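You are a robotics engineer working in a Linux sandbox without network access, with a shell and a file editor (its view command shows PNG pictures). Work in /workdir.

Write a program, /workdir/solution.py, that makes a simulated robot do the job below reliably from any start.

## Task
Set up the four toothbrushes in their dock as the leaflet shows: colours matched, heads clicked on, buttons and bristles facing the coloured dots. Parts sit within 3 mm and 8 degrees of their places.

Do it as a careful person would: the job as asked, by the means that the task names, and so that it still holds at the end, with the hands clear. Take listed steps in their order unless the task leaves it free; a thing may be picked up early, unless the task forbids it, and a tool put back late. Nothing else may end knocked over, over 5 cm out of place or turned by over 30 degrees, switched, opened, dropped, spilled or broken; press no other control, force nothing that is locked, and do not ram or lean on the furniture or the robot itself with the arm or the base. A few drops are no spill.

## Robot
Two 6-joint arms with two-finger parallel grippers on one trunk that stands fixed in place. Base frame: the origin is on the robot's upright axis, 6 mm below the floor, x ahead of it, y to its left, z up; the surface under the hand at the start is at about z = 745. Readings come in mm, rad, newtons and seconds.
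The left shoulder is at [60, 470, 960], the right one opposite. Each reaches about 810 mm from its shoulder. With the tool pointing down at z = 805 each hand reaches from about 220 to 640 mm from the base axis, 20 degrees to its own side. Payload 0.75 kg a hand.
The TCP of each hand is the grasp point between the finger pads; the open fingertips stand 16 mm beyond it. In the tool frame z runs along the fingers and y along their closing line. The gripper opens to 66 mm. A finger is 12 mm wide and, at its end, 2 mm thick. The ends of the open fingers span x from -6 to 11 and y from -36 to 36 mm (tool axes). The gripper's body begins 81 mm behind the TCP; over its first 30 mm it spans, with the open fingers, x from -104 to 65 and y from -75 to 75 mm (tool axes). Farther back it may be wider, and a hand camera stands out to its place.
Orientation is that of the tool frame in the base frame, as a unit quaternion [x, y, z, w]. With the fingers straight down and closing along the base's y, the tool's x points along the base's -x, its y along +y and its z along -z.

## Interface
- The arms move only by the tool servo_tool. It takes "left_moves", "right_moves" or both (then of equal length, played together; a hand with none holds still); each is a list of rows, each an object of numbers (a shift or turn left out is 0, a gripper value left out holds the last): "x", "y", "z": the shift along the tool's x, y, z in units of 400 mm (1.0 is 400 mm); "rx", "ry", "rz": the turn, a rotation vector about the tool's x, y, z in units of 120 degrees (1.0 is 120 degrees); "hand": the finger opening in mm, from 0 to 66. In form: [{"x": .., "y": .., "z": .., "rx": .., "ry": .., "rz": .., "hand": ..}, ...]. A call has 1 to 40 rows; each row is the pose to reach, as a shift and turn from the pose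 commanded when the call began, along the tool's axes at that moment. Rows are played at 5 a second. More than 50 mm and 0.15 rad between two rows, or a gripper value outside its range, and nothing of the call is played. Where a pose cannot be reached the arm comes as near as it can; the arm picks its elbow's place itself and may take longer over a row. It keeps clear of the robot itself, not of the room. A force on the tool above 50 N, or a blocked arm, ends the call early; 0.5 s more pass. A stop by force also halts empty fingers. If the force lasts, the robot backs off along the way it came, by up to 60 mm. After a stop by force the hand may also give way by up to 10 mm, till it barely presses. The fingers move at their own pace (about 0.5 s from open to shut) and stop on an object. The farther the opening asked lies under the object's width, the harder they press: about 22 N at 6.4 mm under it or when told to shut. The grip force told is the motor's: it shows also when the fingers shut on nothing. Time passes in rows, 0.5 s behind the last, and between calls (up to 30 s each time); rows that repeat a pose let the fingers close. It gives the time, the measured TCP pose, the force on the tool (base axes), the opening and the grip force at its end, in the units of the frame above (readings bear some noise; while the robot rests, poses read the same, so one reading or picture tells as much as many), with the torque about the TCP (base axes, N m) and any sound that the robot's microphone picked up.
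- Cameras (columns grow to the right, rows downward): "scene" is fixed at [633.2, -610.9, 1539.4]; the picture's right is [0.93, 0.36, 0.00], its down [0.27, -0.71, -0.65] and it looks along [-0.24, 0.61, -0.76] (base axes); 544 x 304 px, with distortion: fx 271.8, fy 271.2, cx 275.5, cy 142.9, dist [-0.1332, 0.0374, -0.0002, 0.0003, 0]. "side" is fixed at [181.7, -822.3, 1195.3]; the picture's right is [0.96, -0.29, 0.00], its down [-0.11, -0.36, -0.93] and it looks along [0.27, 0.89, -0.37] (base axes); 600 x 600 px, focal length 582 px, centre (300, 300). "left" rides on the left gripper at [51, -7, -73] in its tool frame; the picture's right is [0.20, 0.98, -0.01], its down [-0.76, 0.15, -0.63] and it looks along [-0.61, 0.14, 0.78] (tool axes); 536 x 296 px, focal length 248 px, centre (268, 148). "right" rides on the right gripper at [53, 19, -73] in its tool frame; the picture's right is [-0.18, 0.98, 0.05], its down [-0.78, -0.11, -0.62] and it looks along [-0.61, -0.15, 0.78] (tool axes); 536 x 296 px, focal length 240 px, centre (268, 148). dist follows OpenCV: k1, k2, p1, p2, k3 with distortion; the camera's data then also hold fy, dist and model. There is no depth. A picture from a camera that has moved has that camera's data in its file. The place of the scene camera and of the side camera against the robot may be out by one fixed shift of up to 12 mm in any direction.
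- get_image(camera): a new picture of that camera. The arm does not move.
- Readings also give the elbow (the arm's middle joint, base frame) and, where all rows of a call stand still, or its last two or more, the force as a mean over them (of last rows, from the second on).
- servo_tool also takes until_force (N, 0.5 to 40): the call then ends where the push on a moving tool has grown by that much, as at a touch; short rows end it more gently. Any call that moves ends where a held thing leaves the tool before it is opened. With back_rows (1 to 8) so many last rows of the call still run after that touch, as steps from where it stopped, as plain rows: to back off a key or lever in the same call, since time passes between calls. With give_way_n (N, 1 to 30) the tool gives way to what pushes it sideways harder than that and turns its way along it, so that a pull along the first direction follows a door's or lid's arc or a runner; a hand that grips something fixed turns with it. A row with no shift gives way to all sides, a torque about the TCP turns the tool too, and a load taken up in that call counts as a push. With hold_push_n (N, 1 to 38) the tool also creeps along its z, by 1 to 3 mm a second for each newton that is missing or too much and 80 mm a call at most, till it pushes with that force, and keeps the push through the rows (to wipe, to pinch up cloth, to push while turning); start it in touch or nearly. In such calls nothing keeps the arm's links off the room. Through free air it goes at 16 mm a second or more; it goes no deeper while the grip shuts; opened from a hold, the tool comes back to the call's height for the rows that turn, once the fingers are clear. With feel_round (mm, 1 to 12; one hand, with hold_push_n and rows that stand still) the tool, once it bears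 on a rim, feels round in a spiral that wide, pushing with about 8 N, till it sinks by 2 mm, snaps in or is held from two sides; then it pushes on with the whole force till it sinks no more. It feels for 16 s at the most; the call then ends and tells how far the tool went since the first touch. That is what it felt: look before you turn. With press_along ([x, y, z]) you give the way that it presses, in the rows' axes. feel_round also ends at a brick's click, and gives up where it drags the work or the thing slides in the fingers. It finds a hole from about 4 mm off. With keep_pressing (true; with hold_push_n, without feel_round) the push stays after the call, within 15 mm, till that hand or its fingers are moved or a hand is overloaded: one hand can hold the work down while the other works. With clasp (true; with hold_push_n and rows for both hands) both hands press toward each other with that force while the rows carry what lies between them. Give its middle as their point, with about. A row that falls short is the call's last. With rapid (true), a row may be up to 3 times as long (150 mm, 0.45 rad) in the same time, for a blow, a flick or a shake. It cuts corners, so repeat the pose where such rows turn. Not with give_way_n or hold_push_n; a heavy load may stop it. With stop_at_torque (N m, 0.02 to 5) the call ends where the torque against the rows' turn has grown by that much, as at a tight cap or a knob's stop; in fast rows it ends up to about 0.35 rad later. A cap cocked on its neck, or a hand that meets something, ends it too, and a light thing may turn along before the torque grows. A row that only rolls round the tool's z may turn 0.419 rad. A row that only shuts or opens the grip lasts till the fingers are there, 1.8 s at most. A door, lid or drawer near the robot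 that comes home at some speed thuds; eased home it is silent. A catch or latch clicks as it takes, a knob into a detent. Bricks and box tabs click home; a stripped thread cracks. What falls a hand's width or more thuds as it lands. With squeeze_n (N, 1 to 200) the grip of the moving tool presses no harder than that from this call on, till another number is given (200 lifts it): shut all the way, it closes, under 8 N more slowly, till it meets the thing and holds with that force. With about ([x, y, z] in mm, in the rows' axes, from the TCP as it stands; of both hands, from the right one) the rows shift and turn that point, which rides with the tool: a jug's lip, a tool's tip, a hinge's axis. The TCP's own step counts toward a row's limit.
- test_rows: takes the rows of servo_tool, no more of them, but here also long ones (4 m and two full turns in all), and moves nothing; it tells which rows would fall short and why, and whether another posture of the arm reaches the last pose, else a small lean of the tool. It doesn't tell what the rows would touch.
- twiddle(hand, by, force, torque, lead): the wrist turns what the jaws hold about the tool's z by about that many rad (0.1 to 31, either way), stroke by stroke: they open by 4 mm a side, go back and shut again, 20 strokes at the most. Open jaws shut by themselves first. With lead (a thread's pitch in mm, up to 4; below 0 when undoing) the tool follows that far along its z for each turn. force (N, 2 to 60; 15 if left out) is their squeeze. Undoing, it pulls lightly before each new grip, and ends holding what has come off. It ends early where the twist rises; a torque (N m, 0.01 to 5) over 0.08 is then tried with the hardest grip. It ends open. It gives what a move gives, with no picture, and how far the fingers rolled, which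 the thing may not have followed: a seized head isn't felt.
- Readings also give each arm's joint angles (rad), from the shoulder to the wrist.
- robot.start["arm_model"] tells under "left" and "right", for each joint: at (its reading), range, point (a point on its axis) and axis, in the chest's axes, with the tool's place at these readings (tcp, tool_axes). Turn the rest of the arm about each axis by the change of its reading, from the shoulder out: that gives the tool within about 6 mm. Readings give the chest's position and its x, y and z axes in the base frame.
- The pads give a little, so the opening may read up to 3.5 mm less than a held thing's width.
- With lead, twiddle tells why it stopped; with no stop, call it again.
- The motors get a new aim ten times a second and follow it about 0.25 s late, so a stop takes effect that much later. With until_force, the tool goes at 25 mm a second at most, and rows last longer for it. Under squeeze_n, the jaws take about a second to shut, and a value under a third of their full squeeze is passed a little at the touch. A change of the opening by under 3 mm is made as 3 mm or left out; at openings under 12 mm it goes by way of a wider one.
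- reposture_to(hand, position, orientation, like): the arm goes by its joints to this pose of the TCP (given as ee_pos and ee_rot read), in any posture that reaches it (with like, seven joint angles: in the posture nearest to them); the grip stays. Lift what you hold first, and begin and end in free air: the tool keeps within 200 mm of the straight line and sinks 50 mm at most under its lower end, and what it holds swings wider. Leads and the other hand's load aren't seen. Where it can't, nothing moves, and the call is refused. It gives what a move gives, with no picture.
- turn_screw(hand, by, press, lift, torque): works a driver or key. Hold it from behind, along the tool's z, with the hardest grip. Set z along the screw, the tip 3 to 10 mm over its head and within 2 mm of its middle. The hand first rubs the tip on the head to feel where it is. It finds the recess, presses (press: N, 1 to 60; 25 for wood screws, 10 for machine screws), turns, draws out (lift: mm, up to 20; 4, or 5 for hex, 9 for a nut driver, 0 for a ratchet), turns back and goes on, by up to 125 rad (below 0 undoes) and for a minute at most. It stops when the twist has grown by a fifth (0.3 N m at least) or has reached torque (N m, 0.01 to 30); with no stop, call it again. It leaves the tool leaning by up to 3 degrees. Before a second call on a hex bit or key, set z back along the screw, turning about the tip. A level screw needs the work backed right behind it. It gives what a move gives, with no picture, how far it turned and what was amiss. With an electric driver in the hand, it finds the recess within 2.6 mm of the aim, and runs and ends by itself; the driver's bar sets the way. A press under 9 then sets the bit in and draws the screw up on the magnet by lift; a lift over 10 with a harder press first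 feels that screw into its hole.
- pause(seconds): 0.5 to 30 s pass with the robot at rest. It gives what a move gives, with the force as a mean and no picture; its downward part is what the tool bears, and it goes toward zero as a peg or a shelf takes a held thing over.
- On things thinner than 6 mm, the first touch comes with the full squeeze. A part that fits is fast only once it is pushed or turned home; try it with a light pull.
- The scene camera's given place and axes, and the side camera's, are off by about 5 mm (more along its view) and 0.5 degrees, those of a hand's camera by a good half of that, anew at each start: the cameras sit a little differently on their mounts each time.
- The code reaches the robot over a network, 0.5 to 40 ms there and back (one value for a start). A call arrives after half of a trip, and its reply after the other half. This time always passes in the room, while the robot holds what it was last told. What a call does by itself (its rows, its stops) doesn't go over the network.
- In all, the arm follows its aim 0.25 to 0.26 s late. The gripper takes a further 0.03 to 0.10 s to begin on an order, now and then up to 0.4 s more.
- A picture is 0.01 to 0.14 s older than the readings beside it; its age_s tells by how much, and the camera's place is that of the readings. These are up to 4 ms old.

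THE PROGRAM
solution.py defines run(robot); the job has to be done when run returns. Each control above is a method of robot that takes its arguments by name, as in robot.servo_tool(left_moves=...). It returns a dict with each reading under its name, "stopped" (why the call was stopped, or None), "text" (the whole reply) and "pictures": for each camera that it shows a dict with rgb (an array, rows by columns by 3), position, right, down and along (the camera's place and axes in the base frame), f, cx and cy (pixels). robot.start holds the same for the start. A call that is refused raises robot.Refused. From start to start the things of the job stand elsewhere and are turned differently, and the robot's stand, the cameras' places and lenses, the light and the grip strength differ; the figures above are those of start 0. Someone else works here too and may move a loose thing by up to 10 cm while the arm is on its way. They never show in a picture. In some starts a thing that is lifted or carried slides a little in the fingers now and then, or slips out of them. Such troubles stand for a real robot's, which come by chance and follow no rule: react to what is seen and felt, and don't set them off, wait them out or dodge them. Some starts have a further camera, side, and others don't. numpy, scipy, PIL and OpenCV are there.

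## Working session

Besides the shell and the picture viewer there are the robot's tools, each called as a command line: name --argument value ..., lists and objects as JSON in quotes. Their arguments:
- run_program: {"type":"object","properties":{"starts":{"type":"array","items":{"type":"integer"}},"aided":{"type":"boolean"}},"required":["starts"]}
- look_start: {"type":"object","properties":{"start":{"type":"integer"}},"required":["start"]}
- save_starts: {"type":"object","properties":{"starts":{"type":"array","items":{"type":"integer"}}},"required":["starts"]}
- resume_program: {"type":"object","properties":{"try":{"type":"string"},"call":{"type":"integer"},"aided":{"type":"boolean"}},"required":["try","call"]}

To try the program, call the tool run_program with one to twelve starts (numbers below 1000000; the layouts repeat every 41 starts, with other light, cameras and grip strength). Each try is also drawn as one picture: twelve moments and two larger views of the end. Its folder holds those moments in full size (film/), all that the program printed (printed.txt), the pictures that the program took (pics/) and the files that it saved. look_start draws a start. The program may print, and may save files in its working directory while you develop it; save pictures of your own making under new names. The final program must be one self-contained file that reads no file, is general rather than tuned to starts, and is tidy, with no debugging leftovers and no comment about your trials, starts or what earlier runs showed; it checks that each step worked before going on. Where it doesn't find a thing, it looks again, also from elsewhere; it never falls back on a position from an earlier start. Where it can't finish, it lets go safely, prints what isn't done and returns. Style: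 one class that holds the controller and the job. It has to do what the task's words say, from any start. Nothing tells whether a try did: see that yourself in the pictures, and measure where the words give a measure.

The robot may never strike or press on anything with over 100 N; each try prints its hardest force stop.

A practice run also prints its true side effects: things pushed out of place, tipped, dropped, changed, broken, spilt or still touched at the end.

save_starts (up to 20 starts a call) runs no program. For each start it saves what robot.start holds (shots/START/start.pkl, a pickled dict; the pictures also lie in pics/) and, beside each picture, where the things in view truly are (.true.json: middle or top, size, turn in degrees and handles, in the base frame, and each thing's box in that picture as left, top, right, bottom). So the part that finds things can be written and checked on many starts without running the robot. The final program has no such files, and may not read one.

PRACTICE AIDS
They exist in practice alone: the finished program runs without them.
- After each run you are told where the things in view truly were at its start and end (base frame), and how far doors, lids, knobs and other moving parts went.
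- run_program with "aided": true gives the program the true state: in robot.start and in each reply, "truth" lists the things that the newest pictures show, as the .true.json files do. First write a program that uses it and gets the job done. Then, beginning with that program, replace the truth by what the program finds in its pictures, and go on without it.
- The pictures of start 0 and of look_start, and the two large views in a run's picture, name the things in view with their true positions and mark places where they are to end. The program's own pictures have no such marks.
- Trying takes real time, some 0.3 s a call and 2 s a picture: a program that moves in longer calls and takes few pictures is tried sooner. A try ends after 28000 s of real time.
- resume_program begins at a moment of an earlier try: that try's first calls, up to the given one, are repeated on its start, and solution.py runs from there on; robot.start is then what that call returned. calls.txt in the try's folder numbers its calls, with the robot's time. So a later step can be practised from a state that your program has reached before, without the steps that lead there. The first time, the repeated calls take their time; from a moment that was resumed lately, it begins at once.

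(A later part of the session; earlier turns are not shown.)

```bash
cd /workdir && cat src/p2b.py src/p3.py
```

```text
    def colour_map(self, views, height, step=3.0):
        """A grid of places at one height, and how well the pictures agree that each has each colour."""
        places = np.stack(np.meshgrid(np.arange(120, 960, step), np.arange(-720, 720, step), [height]), -1)[:, :, 0]
        total, count = np.zeros(places.shape[:2] + (DARK,), np.float32), np.full(places.shape[:2], 0.7, np.float32)
        for view in views:
            camera = self.camera(view)
            grid = np.moveaxis(np.mgrid[:view.rgb.shape[0]:4, :view.rgb.shape[1]:4][::-1], 0, -1)
            far = carry(camera, 200 * pixel_rays(view, grid.reshape(-1, 2)))
            free = ~self.hidden_by_hand(view.hand, view.q, view.opening, camera[:3, 3], far, 1.5)
            points = cv2.transform(np.float32(places), inv(camera)[:3])
            pixels, depth = np.float32(project(view, points)), points[..., 2]
            trust = cv2.remap(np.float32(free.reshape(grid.shape[:2])), pixels / 4, None, cv2.INTER_NEAREST)
            trust *= (depth > 30) * (depth < 700) * (400 / np.maximum(depth, 330)) ** 2
            total += trust[..., None] * cv2.remap(view.layers[..., :DARK], pixels, None, cv2.INTER_NEAREST)
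            count += trust
        return places, total / (255 * count[..., None])

    def likeness(self, views, thing, poses):
        """How well the colours in the pictures agree with a part at each of these poses."""
        points, areas, colours = skin(thing)
        total, count = np.zeros(len(poses)), np.full(len(poses), 1e-6)
        for view in views:
            camera = self.camera(view)
            middle = carry(poses[0], [self.size * np.array(COLOUR_MIDDLE[thing.kind])])
            if self.hidden_by_hand(view.hand, view.q, view.opening, camera[:3, 3], middle, 4)[0]:
                continue
            relative = inv(camera) @ poses
            spots = carry(relative, self.size * points)
            pixels = project(view, spots)
            facing = -(areas @ np.swapaxes(relative[:, :3, :3], 1, 2) * spots).sum(2) / (spots ** 2).sum(2)
            trust = np.maximum(facing, 0) * in_frame(view, pixels)
            total += (trust * lookup(view.layers, pixels, colours)).sum(1) / 255
            count += trust.sum(1)
        return total / count

    def patches(self, views, colour, width, floor, levels):
        """The patches of a colour over a floor that no known thing explains, the plainest first."""
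        maps = [self.colour_map(views, level) for level in levels]
        places, votes = maps[0][0], np.min([votes[..., colour] for _, votes in maps], axis=0)
        votes = cv2.GaussianBlur(votes, (0, 0), width) - cv2.GaussianBlur(votes, (0, 0), 3.5 * width)
        peaks = (votes == cv2.dilate(votes, np.ones((7, 7)))) & (votes > 0.08) & (places[..., 0] < 830)
        places = places[peaks][np.argsort(-votes[peaks])]
        dots = [((place - 1.5) * PITCH, DOT_Y, DOCK_TOP, DOT_RADIUS) for place in range(4)]
        known = np.vstack([carry_beads(self.pose(self.dock), self.size * np.array(dots)), *map(self.beads, self.known())])
        beads = np.insert(places, 3, 0, 1)[:, None]
        keep = bead_gaps(beads, known) > 2
        below, on_dock = carry(inv(self.pose(self.dock)), places * (1, 1, 0)) / self.size, floor == DOCK_TOP
        return places[keep & (within("dock", below, 15 * on_dock) == on_dock)]

    def guesses(self, views, thing, floor, lying):
        """Poses in which a part may stand or lie on a floor of this height."""
        middle = self.size * np.array(COLOUR_MIDDLE[thing.kind])
        height = self.size * floor + (self.size * RADIUS[thing.kind] if lying else middle[2])
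        levels = (height - 35, height + 50) if thing.kind == "handle" and not lying else (height + 2,)
        places = self.patches(views, thing.colour, 2.6 if thing.kind == "handle" else 1.6, floor, levels)
        if lying and thing.kind == "head" and floor != DOCK_TOP:
            places = np.vstack([places[:4], self.patches(views, WHITE, 2, floor, levels)])
        off_board = bead_gaps(np.c_[places[:, :2], 0 * places[:, :2]][:, None], self.board)
        if floor == HOLDER_TOP and (len(self.board) or thing.kind != "head"):
            places = places[off_board < (30 if lying else 3)]
        elif not floor:
            places = places[off_board > -6]
        long = lying and thing.kind != "ring"
        tilts = np.array([90, 65] if long and floor == DOCK_TOP else [90 * lying]) * DEG
        spreads = np.array([2.5, 2.5, 2 * long, (6 if lying else 14) * DEG, 6 * DEG * long, 0.4 * lying, 6 * long])
        for x, y, _ in places[:9 if lying else 5]:
            tries = np.array(list(product([x], [y], [height], np.arange(0, 360, 15) * DEG, tilts,
                                          np.arange(8 if lying else 1) * 45 * DEG,
                                          np.arange(14, min(HEIGHT[thing.kind], 110), 18) if long else [middle[2]])))
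            for share in (1, 1)[:2 * long] + (1, 0.6, 0.3, 0):
                x, y, z, yaw, tilt, roll, along = tries.T
                poses = turn("z", yaw) @ turn("y", tilt) @ turn("z", roll) @ shift(0, -middle[1] * (not lying), -along)
                poses = shift(x, y, np.maximum(z, height)) @ poses
                scores = self.likeness(views, thing, poses) - 0.2 * np.cos(tilt) ** 2 * lying
                tries = tries[scores.argmax()] + np.vstack([np.zeros(7), self.random.normal(size=(150, 7)) * share * spreads])
            pose = poses[scores.argmax()]
            if lying and thing.kind == "ring" and pose[:3, 2] @ outward(pose) > 0:
                pose = pose @ shift(z=2 * middle[2]) @ turn("x", np.pi)
            rivals = [self.likeness(views, SimpleNamespace(kind=thing.kind, colour=colour), pose[None]) for colour in range(4)]
            if scores.max() > max(0.3, 0.8 * np.max(rivals)):
                yield pose

    def panel_turn(self, views, handle):
        """How far round a handle its white panel is from where it is thought to be, and how plainly it shows."""
        pose, out = self.pose(handle), spokes(120) @ turn("z", np.pi / 2)[:3, :3]
        points = carry(pose, self.size * np.vstack([-PANEL_Y * out + (0, 0, z) for z in (52, 58, 64, 70, 75, 79, 93)]))
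        total, count = np.zeros(len(out)), np.full(len(out), 1.0)
        for view in views:
            camera = self.camera(view)
            rays = camera[:3, 3] - points
            facing = (rays.reshape(-1, len(out), 3) * (out @ pose[:3, :3].T)).sum(2).ravel() / norm(rays, axis=1)
            pixels = project(view, carry(inv(camera), points))
            trust = np.maximum(facing - 0.1, 0) * in_frame(view, pixels) * (300 / norm(rays, axis=1)) ** 2
            trust *= ~(self.hidden_by_things(camera[:3, 3], points, handle) | self.hidden_by_hands(view, points))
            if trust.any():
                level = lookup(view.rgb, pixels).min(1) + 5.0
                pale = np.clip(4 * np.log(level / np.percentile(level[trust > 0], 30)), 0, 1)
                total += (trust * (pale * lookup(view.layers, pixels, WHITE) / 255 - 0.2)).reshape(-1, len(out)).sum(0)
                count += trust.reshape(-1, len(out)).sum(0)
        votes = np.mean([np.roll(total / count, step) for step in range(-7, 8)], axis=0)
        return (votes.argmax() * 3 * DEG + np.pi) % (2 * np.pi) - np.pi, votes.max()

    def weigh(self, views, thing):
        """How well several pictures bear out a thing's pose, and the sights that do."""
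        sights = [sight for sight in (self.measure(view, thing) for view in views) if sight]
        good = [sight for sight in sights if sight.good]
        return sum(sight.merit for sight in good) / (len(sights) + 2), good

    def adopt(self, views, thing, base, pose):
        """Takes a part to be at about this pose, refines that and tells how well the pictures bear it out."""
        doubt = standing(0.7 if base else 1.5, 10 * (thing.kind != "ring"), 2 if base else 0.5 * (pose[2, 3] > 1))
        if lean_of(pose) > 0.1:
            doubt = spread_about((0, 0, HEIGHT[thing.kind] / 2), 2, (4, 4, 15))
        self.assume(thing, base, pose, doubt)
        if thing.kind == "handle":
            thing.rest = pose @ turn("z", self.panel_turn(views, thing)[0])
        merit, sights = self.weigh(views, thing)
        for sight in sights:
            self.absorb(sight)
        return merit

    def whereabouts(self, views, thing):
        """Batches of guesses (base, pose on it) where a part may be, the likeliest first."""
        for lying, floors in ((False, [HOLDER_TOP]), (False, [0, DOCK_TOP]), (True, [0, HOLDER_TOP, DOCK_TOP])):
            yield [(None, pose) for floor in floors for pose in self.guesses(views, thing, floor, lying)]
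        base = thing.brought_to
        if base in self.known() and (base is self.dock or not self.on(base, thing.kind)):
            yield [(base, self.seat(thing, base) @ shift(z=up)) for up in (0, 7, 14)]

    def candidates(self, views, thing, enough=np.inf):
        """Where a part may be, the best borne out first. The search ends once a guess has merit enough."""
        found = []
        for batch in self.whereabouts(views, thing):
            for base, pose in batch:
                before = self.state.copy(), self.doubt.copy()
                merit, pose = self.adopt(views, thing, base, pose), self.pose(thing)
                found.append(SimpleNamespace(merit=merit * (0.7 if base or norm(outward(pose)) > 720 else 1), base=base,
                                             rest=inv(self.pose(base)) @ pose, middle=self.beads(thing)[:, :3].mean(0),
                                             usual=not (base or self.fallen(thing) or pose[2, 3] > 20)))
                self.state, self.doubt = before
                self.forget(thing)
            if any(guess.merit > enough for guess in found):
                break
        found.sort(key=lambda guess: -guess.merit)
        found = [guess for i, guess in enumerate(found)
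                 if guess.merit > 0.02 and all(norm(guess.middle - better.middle) > 25 for better in found[:i])]
        self.note("locate", thing.name, [(g.merit, self.pose(g.base) @ g.rest) for g in found[:4]])  # DEV
        return found

    def locate(self, views, thing):
        """Finds a part in a survey's pictures. Where they leave any doubt, gives the guesses to look at closely."""
        guesses = self.candidates(views, thing, np.inf if thing.tries else 0.09)
        if guesses and guesses[0].usual and guesses[0].merit > 0.09 and not thing.tries:
            self.adopt(views, thing, None, guesses[0].rest)
            return []
        if guesses:
            self.assume(thing, guesses[0].base, guesses[0].rest, standing(2, 10))
        return guesses[:3]

    def locate_closely(self, thing, guesses):
        """Looks at the guessed places from nearby till the part shows plainly, or else takes the likeliest."""
        best, best_views = SimpleNamespace(merit=0.06), []
        for guess in guesses:
            self.assume(thing, guess.base, guess.rest, standing(2, 10))
            views = self.close_views(thing)
            self.forget(thing)
            for found in self.candidates(views, thing)[:1] if views else ():
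                if found.merit > best.merit:
                    best, best_views = found, views
            if best.merit > 0.13:
                break
        if best_views:
            self.adopt(best_views, thing, best.base, best.rest)
            (thing.parent or thing).checked = thing.checked = False

    def find_leaflet(self, views):
        """The pose of the middle of the leaflet's lower edge: where the table ends at a long white band."""
        places, votes = self.colour_map(views, 0, 6.0)
        votes = votes[..., WHITE] - votes[..., WOOD]
        votes[within("dock", carry(inv(self.pose(self.dock)), places) / self.size, 25)] = -0.5
        best = []
        for yaw in np.arange(-135, -44, 3) * DEG:
            x, y, _ = np.moveaxis(carry(turn("z", -yaw), places[:91, :91] - places[45, 45]), -1, 0)
            kernel = np.where((abs(x) < 200) & (y > 0), 1.0, -1.0) * ((abs(x) < 250) & (abs(y) < 36))
            scores = cv2.filter2D(votes, -1, kernel / abs(kernel).sum()) * (places[..., 0] > 450)
            best.append((scores.max(), shift(*places.reshape(-1, 3)[scores.argmax()]) @ turn("z", yaw)))
        return max(best, key=lambda found: found[0])[1]

    def note(self, *words):  # DEV
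        pass  # DEV

    # ---- Moving the arms ----

    def lead(self, hand, q, way):
        """How far the command has to lead the joints for them to arrive at q, moving the given way."""
        _, _, elbow, wrist, _, _, tool = (frame[..., :1, 3] for frame in links(hand, q * (0, 1, 1, 1, 1, 1)))
        reach = (0.28 * elbow + 0.44 * wrist + (0.36 if self.held(hand) in self.handles else 0.28) * tool) / 400
        trim = np.where(way > 0, *self.trim[hand]) * abs(way)
        return SAG[0] + SAG[1] * reach + way * (FRICTION[0] + FRICTION[1] * reach) + trim

    def anchor(self, hand):
        """Commands the present pose outright, since rows only tell changes of the command."""
        q = self.joints(hand)
        q = q + self.lead(hand, q, 0 * q)
        pose = shift(*SHOULDER[hand]) @ links(hand, q)[-1]
        with suppress(self.robot.Refused):
            self.reading = self.robot.reposture_to(
                hand=hand, position=pose[:3, 3].tolist(), like=np.insert(q, 2, 0).tolist(),
                orientation=Rotation.from_matrix(pose[:3, :3]).as_quat().tolist())
            self.command[hand] = links(hand, q)[-1]

    def take_over(self):
        """Picks up the commands of both arms from where they stand, at the start and after a stop."""
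        self.command = {hand: links(hand, self.joints(hand))[-1] for hand in SIDE}
        for hand in SIDE:
            self.anchor(hand)

    def send(self, hand, poses, opening=None):
        """Plays commanded poses, with more rows between those that lie too far apart."""
        path = [self.command[hand]]
        for pose in poses:
            step = untwist(inv(path[-1]) @ pose)
            count = int(max(norm(step[:3]) / 46, norm(step[3:]) / 0.125)) + 1
            path += list(path[-1] @ twist(np.linspace(0, step, count + 1)[1:]))
        for first in range(0, len(path) - 1, 40):
            piece = np.array(path[first:first + 41])
            rows = [{key: float(value / unit) for (key, unit), value in zip(ROW_UNITS.items(), change)}
                    for change in untwist(inv(piece[0]) @ piece[1:])]
            if opening is not None:
                rows[0]["hand"] = float(opening)
            self.reading = self.robot.servo_tool(**{hand + "_moves": rows})
            self.command[hand] = piece[-1]
            self.snap_heard |= "snap" in self.reading["text"]
            self.note("reply")  # DEV
            if self.reading["stopped"]:
                reason = self.reading["stopped"]
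                if "left the tool" in reason and self.held(hand):
                    self.held(hand).snags = MOST_SNAGS
                self.take_over()
                raise Setback(f"the {hand} arm was stopped ({reason})")

    def grip(self, hand, opening):
        """Opens or shuts the fingers and waits till they stand still."""
        if opening == 0 or self.held(hand):
            self.album = []
        for _ in range(3):
            before = self.opening(hand)
            self.send(hand, np.array([self.command[hand]] * 3), opening)
            if min(abs(self.opening(hand) - opening), abs(self.opening(hand) - before)) < 1:
                break

    def follow(self, hand, path, extra=0.0):
        """Takes the joints along a path and lets them come to rest."""
        ways = [np.zeros(6)]
        for step in np.diff([self.joints(hand), *path], axis=0):
            ways.append(np.clip(ways[-1] + step / 0.001, -1, 1))
        commands = path + self.lead(hand, path, np.array(ways[1:])) + extra
        before = self.joints(hand)  # DEV
        self.send(hand, links(hand, np.vstack([commands, commands[[-1, -1]]]))[-1])
        self.note("follow", hand, before, path[-1], commands[-1], self.joints(hand), ways[-1], self.held(hand) in self.handles, np.any(extra))  # DEV
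        if abs(self.joints(hand) - path[-1]).max() > 0.12:
            self.anchor(hand)
            raise Setback(f"the {hand} arm didn't get where it was sent")
        return ways[-1]

    def swing(self, hand, goal):
        """Turns all joints evenly to the goal."""
        start = self.joints(hand)
        poses = links(hand, np.linspace(start, goal, 21))[-1]
        steps = untwist(inv(poses[:-1]) @ poses[1:])
        rows = 32 * max(norm(steps[:, :3], axis=1).max() / 34, norm(steps[:, 3:], axis=1).max() / 0.115)
        pieces = int(rows / 32) + 1
        for end in np.linspace(start, goal, pieces + 1)[1:]:
            self.follow(hand, start + ease(int(rows / pieces) + 5) * (end - start))
            start = end
        self.trim[hand] *= 0.5

    def slide(self, hand, pose):
        """Moves the tool straight to a pose."""
        start = self.tool(hand)
        change = untwist(inv(start) @ pose)
        count = min(int(1 + np.sqrt(norm(change[:3])) + 25 * norm(change[3:])), 38)
        path = self.joints_for(hand, start @ twist(ease(count) * change))
        if joint_room(path).min() < -0.1:
            raise Setback(f"the {hand} arm can't reach that far")
        return path[-1], self.follow(hand, path)

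    def settle(self, hand, pose, sideways, upward, point=(0, 0, 16)):
        """In free air, corrects the tool's pose till a point that rides on it is within these tolerances."""
        aim, beyond, misses = pose, np.zeros(3), []
        for attempt in range(12):
            goal, way = self.slide(hand, aim)
            error = goal - self.joints(hand)
            self.trim[hand] += LEARNING * np.clip(error, -0.007, 0.007) * [way > 0.9, way < -0.9]
            self.trim[hand] = np.clip(self.trim[hand], -0.012, 0.012)
            miss = carry(pose, [point])[0] - carry(self.tool(hand), [point])[0]
            turned = norm(untwist(inv(pose) @ self.tool(hand))[3:])
            beyond = np.clip(0.35 * miss + 0.6 * beyond * (beyond * miss > 0), -1.5, 1.5)
            aim = shift(*beyond) @ (pose if turned > 0.6 * DEG else shift(*miss) @ self.tool(hand))
            self.note("step", hand, miss, error, way, attempt, goal, solve_arm(hand, self.command[hand]))  # DEV
            if norm(miss / (sideways, sideways, upward)) < 1 + attempt / 6:
                return
            misses.append(norm(miss))
            if attempt > 4 and min(misses[-4:]) > 4:
                raise Setback(f"something is in the way of the {hand} hand")

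    # ---- Keeping clear ----

    def held(self, hand):
        return next((thing for thing in self.known() if thing.parent == hand), None)

    def beads(self, thing):
        return carry_beads(self.pose(thing), self.size * BEADS[thing.kind])

    def arm_beads(self, hand, q):
        elbow, wrist = (carry(self.shoulder(hand, self.state), frame[..., None, :3, 3]) for frame in links(hand, q)[2:4])
        points = elbow + np.linspace(0, 1, 7)[:, None] * (wrist - elbow)
        return np.concatenate([points, np.full(points.shape[:-1] + (1,), 52.0)], -1)

    def whole_arm(self, hand, q):
        return np.vstack([self.arm_beads(hand, q), carry_beads(self.tool(hand, q), BEADS["hand"])])

    def obstacles(self, *left_out):
        """The beads of everything but the arms. A head is taken from between the board's pegs."""
        stand = carry_beads(shift(z=-self.state[TABLE]), BEADS["stand"])
        things = [self.beads(thing) for thing in self.known() if thing not in left_out]
        board = self.board - (0, 0, 12 * any(thing in self.heads for thing in left_out), 0)
        return np.vstack([stand, self.scenery, board, *things])

    def clearance(self, hand, q, opening, obstacles, load=None, floor=0.0):
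        """For rows of joint angles, the least gap that the arm, hand and load leave to obstacles and table."""
        tools, jaws = self.tool(hand, q), solid(np.vstack([finger.corners for finger in fingers(opening)]))
        gaps = [body_gaps(tools, [jaws] + HAND_BODY, obstacles), bead_gaps(self.arm_beads(hand, q), obstacles),
                lowest(tools, HAND_BODY), lowest(tools, [jaws]) - floor]
        if load:
            beads = carry_beads(tools @ inv(self.tool(hand)), self.beads(load))
            gaps += [bead_gaps(beads, obstacles), (beads[..., 2] - beads[..., 3]).min(1) - floor]
        return np.min(gaps, axis=0)

    def crowded(self, hand, q):
        """Whether the arm would come too near to the other one at these joint angles."""
        other = self.whole_arm(OTHER[hand], self.joints(OTHER[hand])) + (0, 0, 0, 20)
        return self.clearance(hand, q[None], 66, other, self.held(hand), floor=-99)[0] < -15

    def raised(self, hand, q):
        """Rows of joint angles that put the tool higher up, and perhaps nearer to the shoulder."""
        pose = self.tool(hand, q)
        inward = SHOULDER[hand][:2] - pose[:2, 3]
        q = self.joints_for(hand, np.array([shift(*inward / norm(inward) * back, up) @ pose
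                                            for up, back in product((40, 90, 150, 220, 300), (0, 60, 160))]))
        return q[joint_room(q) > 0]

    def travel(self, hand, goal, opening=None):
        """Takes the arm to these joint angles by the shortest way that keeps well clear of everything."""
        if opening is not None and opening < self.opening(hand) - 3:
            self.grip(hand, opening)
        load = self.held(hand)
        if self.crowded(hand, goal):
            raise Setback(f"the other arm is in the way of the {hand} one")
        obstacles = np.vstack([self.obstacles(load), self.whole_arm(OTHER[hand], self.joints(OTHER[hand]))])
        nodes = [self.joints(hand), goal]
        nodes = np.vstack([nodes, *(self.raised(hand, q) for q in nodes)])
        marks = np.hstack([self.tool(hand, nodes)[:, :3, 3], 80 * nodes])
        lengths = norm(marks[:, None] - marks, axis=2)
        ends = self.clearance(hand, nodes[:2], self.opening(hand), obstacles, load)
        costs, shortfalls = lengths + 50, {}
        while True:
            previous, route = dijkstra(costs, indices=1, return_predecessors=True)[1], [0]
            while route[-1] != 1:
                route.append(previous[route[-1]])
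            unchecked = [edge for edge in zip(route, route[1:]) if edge not in shortfalls]
            if not unchecked:
                break
            i, j = unchecked[0]
            path = np.linspace(nodes[i], nodes[j], int(3 + lengths[i, j] / 14))
            away = norm(self.tool(hand, path)[:, None, :3, 3] - marks[:2, :3], axis=2)
            wanted = np.minimum((ends - 1 + 0.15 * np.maximum(away - 20, 0)).min(1), 25)
            shortfalls[i, j] = max(0, (wanted - self.clearance(hand, path, self.opening(hand), obstacles, load)).max())
            costs[i, j] = costs[j, i] = costs[i, j] + 15 * shortfalls[i, j] ** 2
        self.note("travel", hand, len(route) - 1, len(shortfalls), ends, max(shortfalls[e] for e in zip(route, route[1:])))  # DEV
        if max(shortfalls[edge] for edge in zip(route, route[1:])) > 18:
            raise Setback(f"there is no free way for the {hand} arm")
        self.reaching[hand] = False
        for node in route[1:]:
            self.swing(hand, nodes[node])
        if opening is not None and opening > self.opening(hand) + 3:
            self.grip(hand, opening)

    def rise(self, hand):
        """Lifts a hand above all parts, wherever they stand."""
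        q = np.vstack([self.joints(hand), self.raised(hand, self.joints(hand))])
        high = lowest(self.tool(hand, q), fingers(66) + HAND_BODY) > 185
        if high.argmax():
            self.travel(hand, q[high.argmax()])

    def parking(self, hand):
        return self.joints_for(hand, mirrored(hand, *PARKED))

    def park(self, hand):
        if abs(self.parking(hand) - self.joints(hand)).max() > 0.12:
            self.travel(hand, self.parking(hand))
```

```bash
cd /workdir && cat src/p4.py
```

```text
    # ---- Looking ----

    def catch_up(self, views, thing):
        """Widens the search for a thing that isn't quite where it was thought to be, in views that show much of it."""
        sizes = [len(sight.edge_rates) if sight else 0 for sight in (self.measure(view, thing) for view in views)]
        for view, size in zip(views, sizes):
            sight = self.measure(view, thing)
            fit = max(sight.fit, 0.5) if sight else 0.5
            for slack in self.slacks(thing) if fit < FAIR_FIT[thing.kind] and size >= max(sizes) / 2 else ():
                wider = self.measure(view, thing, slack)
                if wider and wider.good and wider.fit > fit + 0.1:
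                    moved = abs(wider.edge_rates @ (wider.change - (sight.change if sight else 0)))
                    if np.percentile(moved, 90) > 1.5:
                        self.note("slack", thing.name, view.hand, round(fit, 2), round(wider.fit, 2), wider.change)  # DEV
                        self.doubt[thing.slot, thing.slot] += slack
                        self.absorb(wider)
                        break

    def track(self, views, thing, closely):
        """Updates a thing's pose from pictures. Tells whether it is there, or None if that can't be seen."""
        if closely:
            self.catch_up(views, thing)
        verdicts = []
        for view in views:
            sight = self.measure(view, thing)
            self.note("sight", thing, sight, closely)  # DEV
            if sight and sight.good and (closely or sight.fit > 0.7):
                self.absorb(sight)
            if sight and (sight.good or sight.gone and norm((self.pose(thing) - self.camera(view))[:3, 3]) < 350):
                verdicts.append(sight.good)
        if verdicts:
            thing.misses = 0 if any(verdicts) else thing.misses + 1
        return any(verdicts) if verdicts else None

    def slacks(self, thing):
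        """Covariances for a thing that has shifted a little, or rather more."""
        if thing.parent in ("left", "right"):
            pads = carry(inv(self.pose(thing)) @ self.tool(thing.parent), [(3, 0, 13)])[0]
            return [spread_about(pads, (0.4, 0.4, 2), 3),
                    spread_about(pads, (0.8, 0.8, HEIGHT[thing.kind] / 18 + 2), (10, 10, 5))]
        if thing.parent or self.fallen(thing):
            return [spread_about((0, 0, 0), (1.5, 1.5, 3), (2, 2, 8))]
        return [standing(4, 2 if thing is self.dock else 10, 3 * (thing.kind == "head"))]

    def find_spin(self, head):
        """Tries several turns of a head about its axis against the latest pictures, and keeps the best fit."""
        spin = head.slot.stop - 1
        self.doubt[spin] = self.doubt[:, spin] = 0
        self.doubt[spin, spin] = (5 * DEG) ** 2
        rest, state, doubt, fits = head.rest, self.state, self.doubt, []
        for angle in np.arange(-36, 37, 12) * DEG:
            head.rest, self.state, self.doubt = rest @ turn("z", angle), state, doubt
            self.track(self.album, head, False)
            fit = sum(sight.fit for sight in (self.measure(view, head) for view in self.album) if sight)
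            fits.append((fit - 0.1 * abs(angle), (head.rest, self.state, self.doubt)))
        head.rest, self.state, self.doubt = max(fits, key=lambda found: found[0])[1]
        self.note("spin", len(self.album), np.round([100 * f[0] for f in fits]))  # DEV

    def look(self, hands, *wanted):
        """Takes pictures and updates all that they show. Tells for each wanted thing whether it is there."""
        views = [self.snap(hand) for hand in hands]
        self.note("look")  # DEV
        self.doubt[:TABLE, :TABLE] += np.diag(np.r_[ARM_DOUBT, ARM_DOUBT] * 0.004) ** 2
        for view in views:
            sight = not self.held(view.hand) and self.measure(view, own_fingers(view))
            if sight and sight.good:
                self.absorb(sight)
        self.album, seen = (self.album + views)[-4:], {}
        for thing in self.known():
            if thing in wanted and thing in self.heads and thing.parent not in tuple(SIDE) and self.turn_doubt(thing) > 8:
                self.find_spin(thing)
            seen[thing.slot.start] = self.track(views, thing, thing in wanted or thing is self.dock)
        self.note("looked", hands, wanted)  # DEV
        return [seen[thing.slot.start] for thing in wanted]

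    def vantage(self, hand, thing, height, wish, other_q):
        """The cost and joint angles of the best free view of a thing; wish prices the directions to the eye."""
        point = carry(self.pose(thing), [(0, 0, height * self.size)])[0]
        heading, lean, distance = np.array(list(product(np.arange(-180, 180, 15) * DEG, np.arange(-30, 61, 15) * DEG,
                                                        (140, 180, 230, 300, 390, 500)))).T
        poses = shift(*point) @ hanging(heading, lean) @ shift(*-(CAMERA_AT + distance[:, None] * CAMERA_AIM).T)
        q, eyes = self.joints_for(hand, poses), carry(poses, [CAMERA_AT])[:, 0]
        ways = (eyes - point) / distance[:, None]
        costs = distance / 120 + 1.5 * abs(ways[:, 2] - 0.5) + wish(ways)
        order = [i for i in np.argsort(costs) if joint_room(q[i]) > 0.03 and costs[i] < np.inf]
        obstacles = np.vstack([self.obstacles(), self.whole_arm(OTHER[hand], other_q) + (0, 0, 0, 45)])
        screens = np.vstack([self.scenery, self.arm_beads(OTHER[hand], other_q)])
        for i in np.array(order)[self.clearance(hand, q[order], 66, obstacles) > 30] if order else ():
            across = np.cross(ways[i], (0, 0, 1))
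            spots = point + 15 * ways[i] + np.outer((-8, 0, 8), across / norm(across))
            hidden = self.hidden_by_hand(OTHER[hand], other_q, self.opening(OTHER[hand]), eyes[i], spots, 2, True)
            hidden |= self.hidden_by_things(eyes[i], spots + 12 * ways[i], thing)
            if not hidden.any() and bead_gaps(np.c_[np.linspace(point, eyes[i], 20), np.zeros(20)][None], screens) > 0:
                return costs[i], q[i]
        return np.inf, None

    def post_watcher(self, hand, height, wish):
        """Brings the other hand's camera to where it sees what this hand holds. Gives the cameras that see it."""
        _, q = self.vantage(OTHER[hand], self.held(hand), height, wish, self.joints(hand))
        if q is None:
            return [hand]
        self.travel(OTHER[hand], q, 66)
        return [hand, OTHER[hand]]

    def visit(self, thing, height, wish):
        """Brings the better placed camera to a view of a thing. Gives its hand, or None if there is no view."""
        options = {hand: self.vantage(hand, thing, height, wish, self.parking(OTHER[hand])) for hand in SIDE}
        hand = min(options, key=lambda hand: options[hand][0])
        if options[hand][1] is None:
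            return None
        self.park(OTHER[hand])
        self.travel(hand, options[hand][1], 66)
        return hand

    def close_views(self, thing):
        """Pictures of a part's place from three sides."""
        views = []

        def sameness(ways):
            return sum(5 * np.maximum(-ways @ self.camera(view)[:3, 2] - 0.6, 0) for view in views)

        for _ in range(3):
            hand = self.attempt(self.visit, thing, HEIGHT[thing.kind] / 2, sameness)
            if hand:
                views.append(self.snap(hand))
        return views

    def inspect(self, handle):
        """Looks a docked toothbrush over, if possible from its front."""
        front = -self.pose(handle)[:3, 1]
        parts = [thing for thing in self.known() if handle in (thing, thing.parent)]
        handle.checked = True
        hand = self.visit(handle, RING_SEAT, lambda ways: 12 * np.maximum(0.7 - ways @ front, 0))
        if hand:
            for part in parts:
                self.doubt[part.slot, part.slot] += standing(0.3, 3, 0.5)
            for part, there in zip(parts, self.look([hand], *parts)):
                if there is False:
                    self.lose(part, f"the {part.name} isn't in its place any more")

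    def survey(self):
        """Pictures of the whole table from both hands; each survey after the first looks from new places."""
        views = []
        for hand in SIDE:
            self.rise(hand)
        for hand in SIDE:
            self.park(OTHER[hand])
            for place in SURVEY:
                place = place + self.random.uniform(-1, 1, 5) * (40, 60, 0, 25, 10) * (self.surveys > 0)
                q = self.joints_for(hand, shift(z=(0, 25, 50)) @ mirrored(hand, *place))
                free = (joint_room(q) > -0.05) & (self.clearance(hand, q, 66, self.obstacles()) > 25)
                if free.any():
                    self.travel(hand, q[free][0], 66)
                    views.append(self.snap(hand))
        self.surveys += 1
        return views

    def map_scenery(self, views):
        """Finds what else stands on the table, and where the table is bare."""
        leaflet, (places, votes) = self.find_leaflet(views), self.colour_map(views, 0, 6.0)
        sheet = np.array(list(product(np.linspace(-1, 1, 16) * (200 * self.size + 10),
                                      np.linspace(0, 305 * self.size, 12), [-17], [26])))
        bare = np.uint8(cv2.medianBlur(votes[..., WOOD].copy(), 3) > 0.2)
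        room = 6 * cv2.distanceTransform(bare, cv2.DIST_L2, 3)
        self.spots = places[::3, ::3][room[::3, ::3] > 50]
        covered = cv2.morphologyEx(1 - bare, cv2.MORPH_OPEN, np.ones((5, 5)))
        rim = places[(covered > cv2.erode(covered, np.ones((3, 3)))) & (places[..., 0] > 600)]
        rim = rim[(abs(carry(inv(leaflet), rim)[:, 0]) > 200 * self.size + 45)
                  & ~within("dock", carry(inv(self.pose(self.dock)), rim) / self.size, 40)]
        posts = [(x, y, z, 25) for x, y in np.unique(np.round(rim[:, :2] / 30), axis=0) * 30 for z in range(20, 200, 40)]
        self.scenery = np.vstack([carry_beads(leaflet @ turn("x", 54 * DEG), sheet), *posts])

    def find_everything(self):
        """Surveys the table for the dock and for all parts."""
        views = self.survey()
        if self.dock.rest is None or self.dock.misses or self.weigh(views, self.dock)[0] < 0.1:
            self.find_dock(views)
        if self.dock.rest is not None:
            self.map_scenery(views)
            for thing in self.known()[1:]:
                if thing.rest is not None and (thing.misses or not thing.parent):
                    self.note("weigh", thing.name, self.weigh(views, thing)[0])  # DEV
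                    if self.weigh(views, thing)[0] < 0.06:
                        self.forget(thing)
            if sum(head.rest is None for head in self.heads) > 2:
                self.board = np.zeros((0, 4))
            unsure = [(thing, self.locate(views, thing)) for thing in self.handles + self.heads + self.rings
                      if thing.rest is None]
            self.map_board()
            for thing, guesses in unsure:
                self.locate_closely(thing, [guess for guess in guesses if guess.base in (None, *self.known())])
        for thing in self.things:
            thing.misses = 0
            thing.searches = thing.searches + 1 if thing.rest is None else 0
        self.note("found")  # DEV

    def map_board(self):
        """Takes the board with its pegs to lie along the row of heads that stand on it."""
        places = np.array([self.pose(head)[:3, 3] for head in self.heads if head.rest is not None]).reshape(-1, 3)
        places = places[abs(places[:, 2] - HOLDER_TOP) < 3, :2]
        if len(places) > 2 and not len(self.board):
            x, y = np.linalg.svd(places - places.mean(0))[2][0]
            self.board = carry_beads(shift(*places.mean(0)) @ turn("z", np.arctan2(y, x)), BEADS["board"])

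    # ---- Planning how to get a part to its seat ----

    def grasps(self, thing):
        """Tool poses in a part's frame, and what each costs. The fingers keep off a handle's panel."""
        leans = np.r_[GRASP_LEANS, FALLEN_LEANS] if self.fallen(thing) else GRASP_LEANS
        lows = (0, 1) if self.fallen(thing) and thing.kind == "handle" else (0,)
        lean, heading, low = np.array(list(product(leans, np.arange(0, 360, 10) * DEG, lows))).T
        corner = np.interp(abs(lean) / DEG, (0, 50, 75, 105), (0, 4.9, 4.9, -4.9))
        beyond = np.interp(abs(lean) / DEG, (66, 90, 114), (0, 3.5, 0))
        above_panel = (thing.kind == "handle") & (abs(np.cos(heading)) > 0.51)
        height = np.where(low, 30, TIP_HEIGHT[thing.kind] + 14 * above_panel) * self.size + (4.9 - corner) * abs(np.sin(lean))
        grasps = shift(z=height) @ hanging(heading, lean) @ shift(-3.2 - corner * np.sign(lean), 0, beyond - 16)
        keep = np.ones(len(grasps), bool)
        if thing.kind == "head":
            brush = self.size * BEADS["head"][-2:]
            keep &= body_gaps(grasps, fingers(13 * self.size), brush) > 1.5
            for back in range(20, 71, 10):
                keep &= body_gaps(grasps @ shift(z=-back), fingers(OPENING["head"]), brush) > 4
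        whim = (thing.tries > 2) * (1 + np.sin(2.4 * thing.tries + 4 * lean + heading))
        return grasps[keep], (0.35 * (lean - 8 * DEG) ** 2 + 0.1 * above_panel + low + whim)[keep]

    def handling_costs(self, thing, hand, tools, obstacles=None):
        """What it costs to take or leave a part with the tool at these poses. Without obstacles, a first guess."""
        room = joint_room(self.joints_for(hand, tools))
        gap = np.minimum(lowest(tools, HAND_BODY), 11)
        able = (room > 0) & (gap > -4) & (lowest(tools, fingers(OPENING[thing.kind])) > 0.5)
        if obstacles is not None and able.any():
            moves = [tools[able] @ shift(z=-back) for back in (0, 22, 45, 70)]
            q = self.joints_for(hand, np.array(moves + [shift(z=up) @ tools[able] for up in (20, 40, 60)]))
            room[able] = joint_room(q).min(0)
            gaps = self.clearance(hand, q.reshape(-1, 6), OPENING[thing.kind], obstacles, floor=-20)
            gap[able] = gaps.reshape(len(q), -1).min(0)
        costs = 12 * np.maximum(0.25 - room, 0) ** 2 + np.maximum(14 - gap, 0) ** 2 / 90 + np.maximum(3 - gap, 0)
        return np.where(able & (room > 0) & (gap > -4), costs, np.inf)

    def staging_places(self, thing):
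        """Poses in which a part may be put down on bare table for a new grasp."""
        spots = self.spots[(self.spots[:, 0] < 520) & (abs(self.spots[:, 1]) < 380)]
        beads = np.c_[spots + (0, 0, 30), 0 * spots[:, 0]][:, None]
        room = bead_gaps(beads, self.obstacles(thing))
        chosen = []
        for i in np.argsort(0.08 * norm(spots - (340, 0, 0), axis=1) - room):
            if room[i] > 38 and len(chosen) < 10 and all(norm(spots[i] - spot) > 80 for spot in chosen):
                chosen.append(spots[i])
        stances = [np.eye(4)]
        if self.fallen(thing) and thing.kind != "ring":
            roll = np.arctan2(*self.pose(thing)[2, :2])
            stances.append(shift(z=self.size * RADIUS[thing.kind]) @ turn("x", np.pi / 2) @ turn("z", roll))
        return [shift(*spot) @ turn("z", yaw * DEG) @ stance for spot, yaw, stance in product(chosen, range(0, 360, 30), stances)]

    def goals(self, thing, base):
        """The poses in which a part may be brought to its seat. A ring may be turned, and tipped a little."""
        seat = self.pose(base) @ self.seat(thing, base)
        seat = shift(*seat[:3, 3]) @ turn("z", yaw_of(seat))
        if thing.kind != "ring":
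            return [seat]
        tipped = twist([*seat[:3, 3], *12 * DEG * np.cross(outward(seat), (0, 0, 1)) / norm(outward(seat))])
        return [pose @ turn("z", yaw) for pose in (seat, tipped) for yaw in np.arange(0, 360, 30) * DEG]

    def plan(self, thing, base, ignored=()):
        """The first step of the cheapest chain of carries that brings a part to its seat, or with no base, aside."""
        goals = self.goals(thing, base) if base else []
        places = np.array(goals + self.staging_places(thing)).reshape(-1, 4, 4)
        final = np.arange(len(places)) < len(goals or places)
        grasps, prices = self.grasps(thing)
        if thing.parent in ("left", "right"):
            grasps, prices = np.vstack([grasps, [inv(self.pose(thing)) @ self.tool(thing.parent)]]), np.r_[prices, 0]

        def costs_at(pose, obstacles=None):
            tools = pose[..., None, :, :] @ grasps
            askew = np.where(abs(tools[..., 2, 1]) < 0.4, abs(tools[..., 2, 1]), np.inf)
            tipped = np.minimum(60 * (1 - pose[..., 2:3, 2]), 1.3)
            return np.concatenate([prices + askew + tipped + self.handling_costs(thing, hand, tools, obstacles)
                                   for hand in SIDE], -1)

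        def around(parent):
            below = [other for other in self.things if parent in (other, other.parent)] if parent in self.handles else []
            return self.obstacles(thing, *below, *ignored)

        costs, checked = costs_at(places), set()
        if thing.parent in ("left", "right"):
            first = np.where([hand == thing.parent and i == len(grasps) - 1 for hand in SIDE
                              for i in range(len(grasps))], 0, np.inf)
        else:
            first = costs_at(self.pose(thing), around(thing.parent))
        while True:
            onward = np.where(final, 0, np.inf)
            for _ in range(4):
                holding = 1 + (costs + onward[:, None]).min(0)
                onward = np.where(final, 0, (costs + holding).min(1))
            total, chain = (first + holding).min(), []
            while total < np.inf and len(chain) < 5 and not (chain and final[chain[-1][1]]):
                grasp = ((costs[chain[-1][1]] if chain else first) + holding).argmin()
                chain.append((grasp, (costs[:, grasp] + onward).argmin()))
            unchecked = [place for _, place in chain if place not in checked]
            if not unchecked:
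                break
            checked.add(unchecked[-1])
            costs[unchecked[-1]] = costs_at(places[unchecked[-1]], around(base if final[unchecked[-1]] else None))
        if not chain:
            return SimpleNamespace(cost=np.inf, first=np.inf, thing=thing, aim=base)
        grasp, place = chain[0]
        return SimpleNamespace(cost=total, thing=thing, hand=list(SIDE)[grasp // len(grasps)], aim=base,
                               grasp=grasps[grasp % len(grasps)], place=places[place], base=base if final[place] else None,
                               chain=[("LR"[g // len(grasps)], round(180 - lean_of(grasps[g % len(grasps)]) / DEG), round(float(costs[p, g]), 1)) for g, p in chain], checked=len(checked),  # DEV
                               first=first[grasp])

    def seat(self, thing, base):
        """Where a part belongs, in the frame of the dock or handle that takes it."""
        if thing.kind == "handle":
            return shift(*self.size * np.array([(base.order.index(thing.colour) - 1.5) * PITCH, HOLE_Y, HOLE_FLOOR]))
        facing = turn("z", yaw_of(inv(self.pose(base)) @ self.pose(self.dock)))
        return shift(z=self.size * (RING_SEAT if thing.kind == "ring" else HEAD_SEAT)) @ facing
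```

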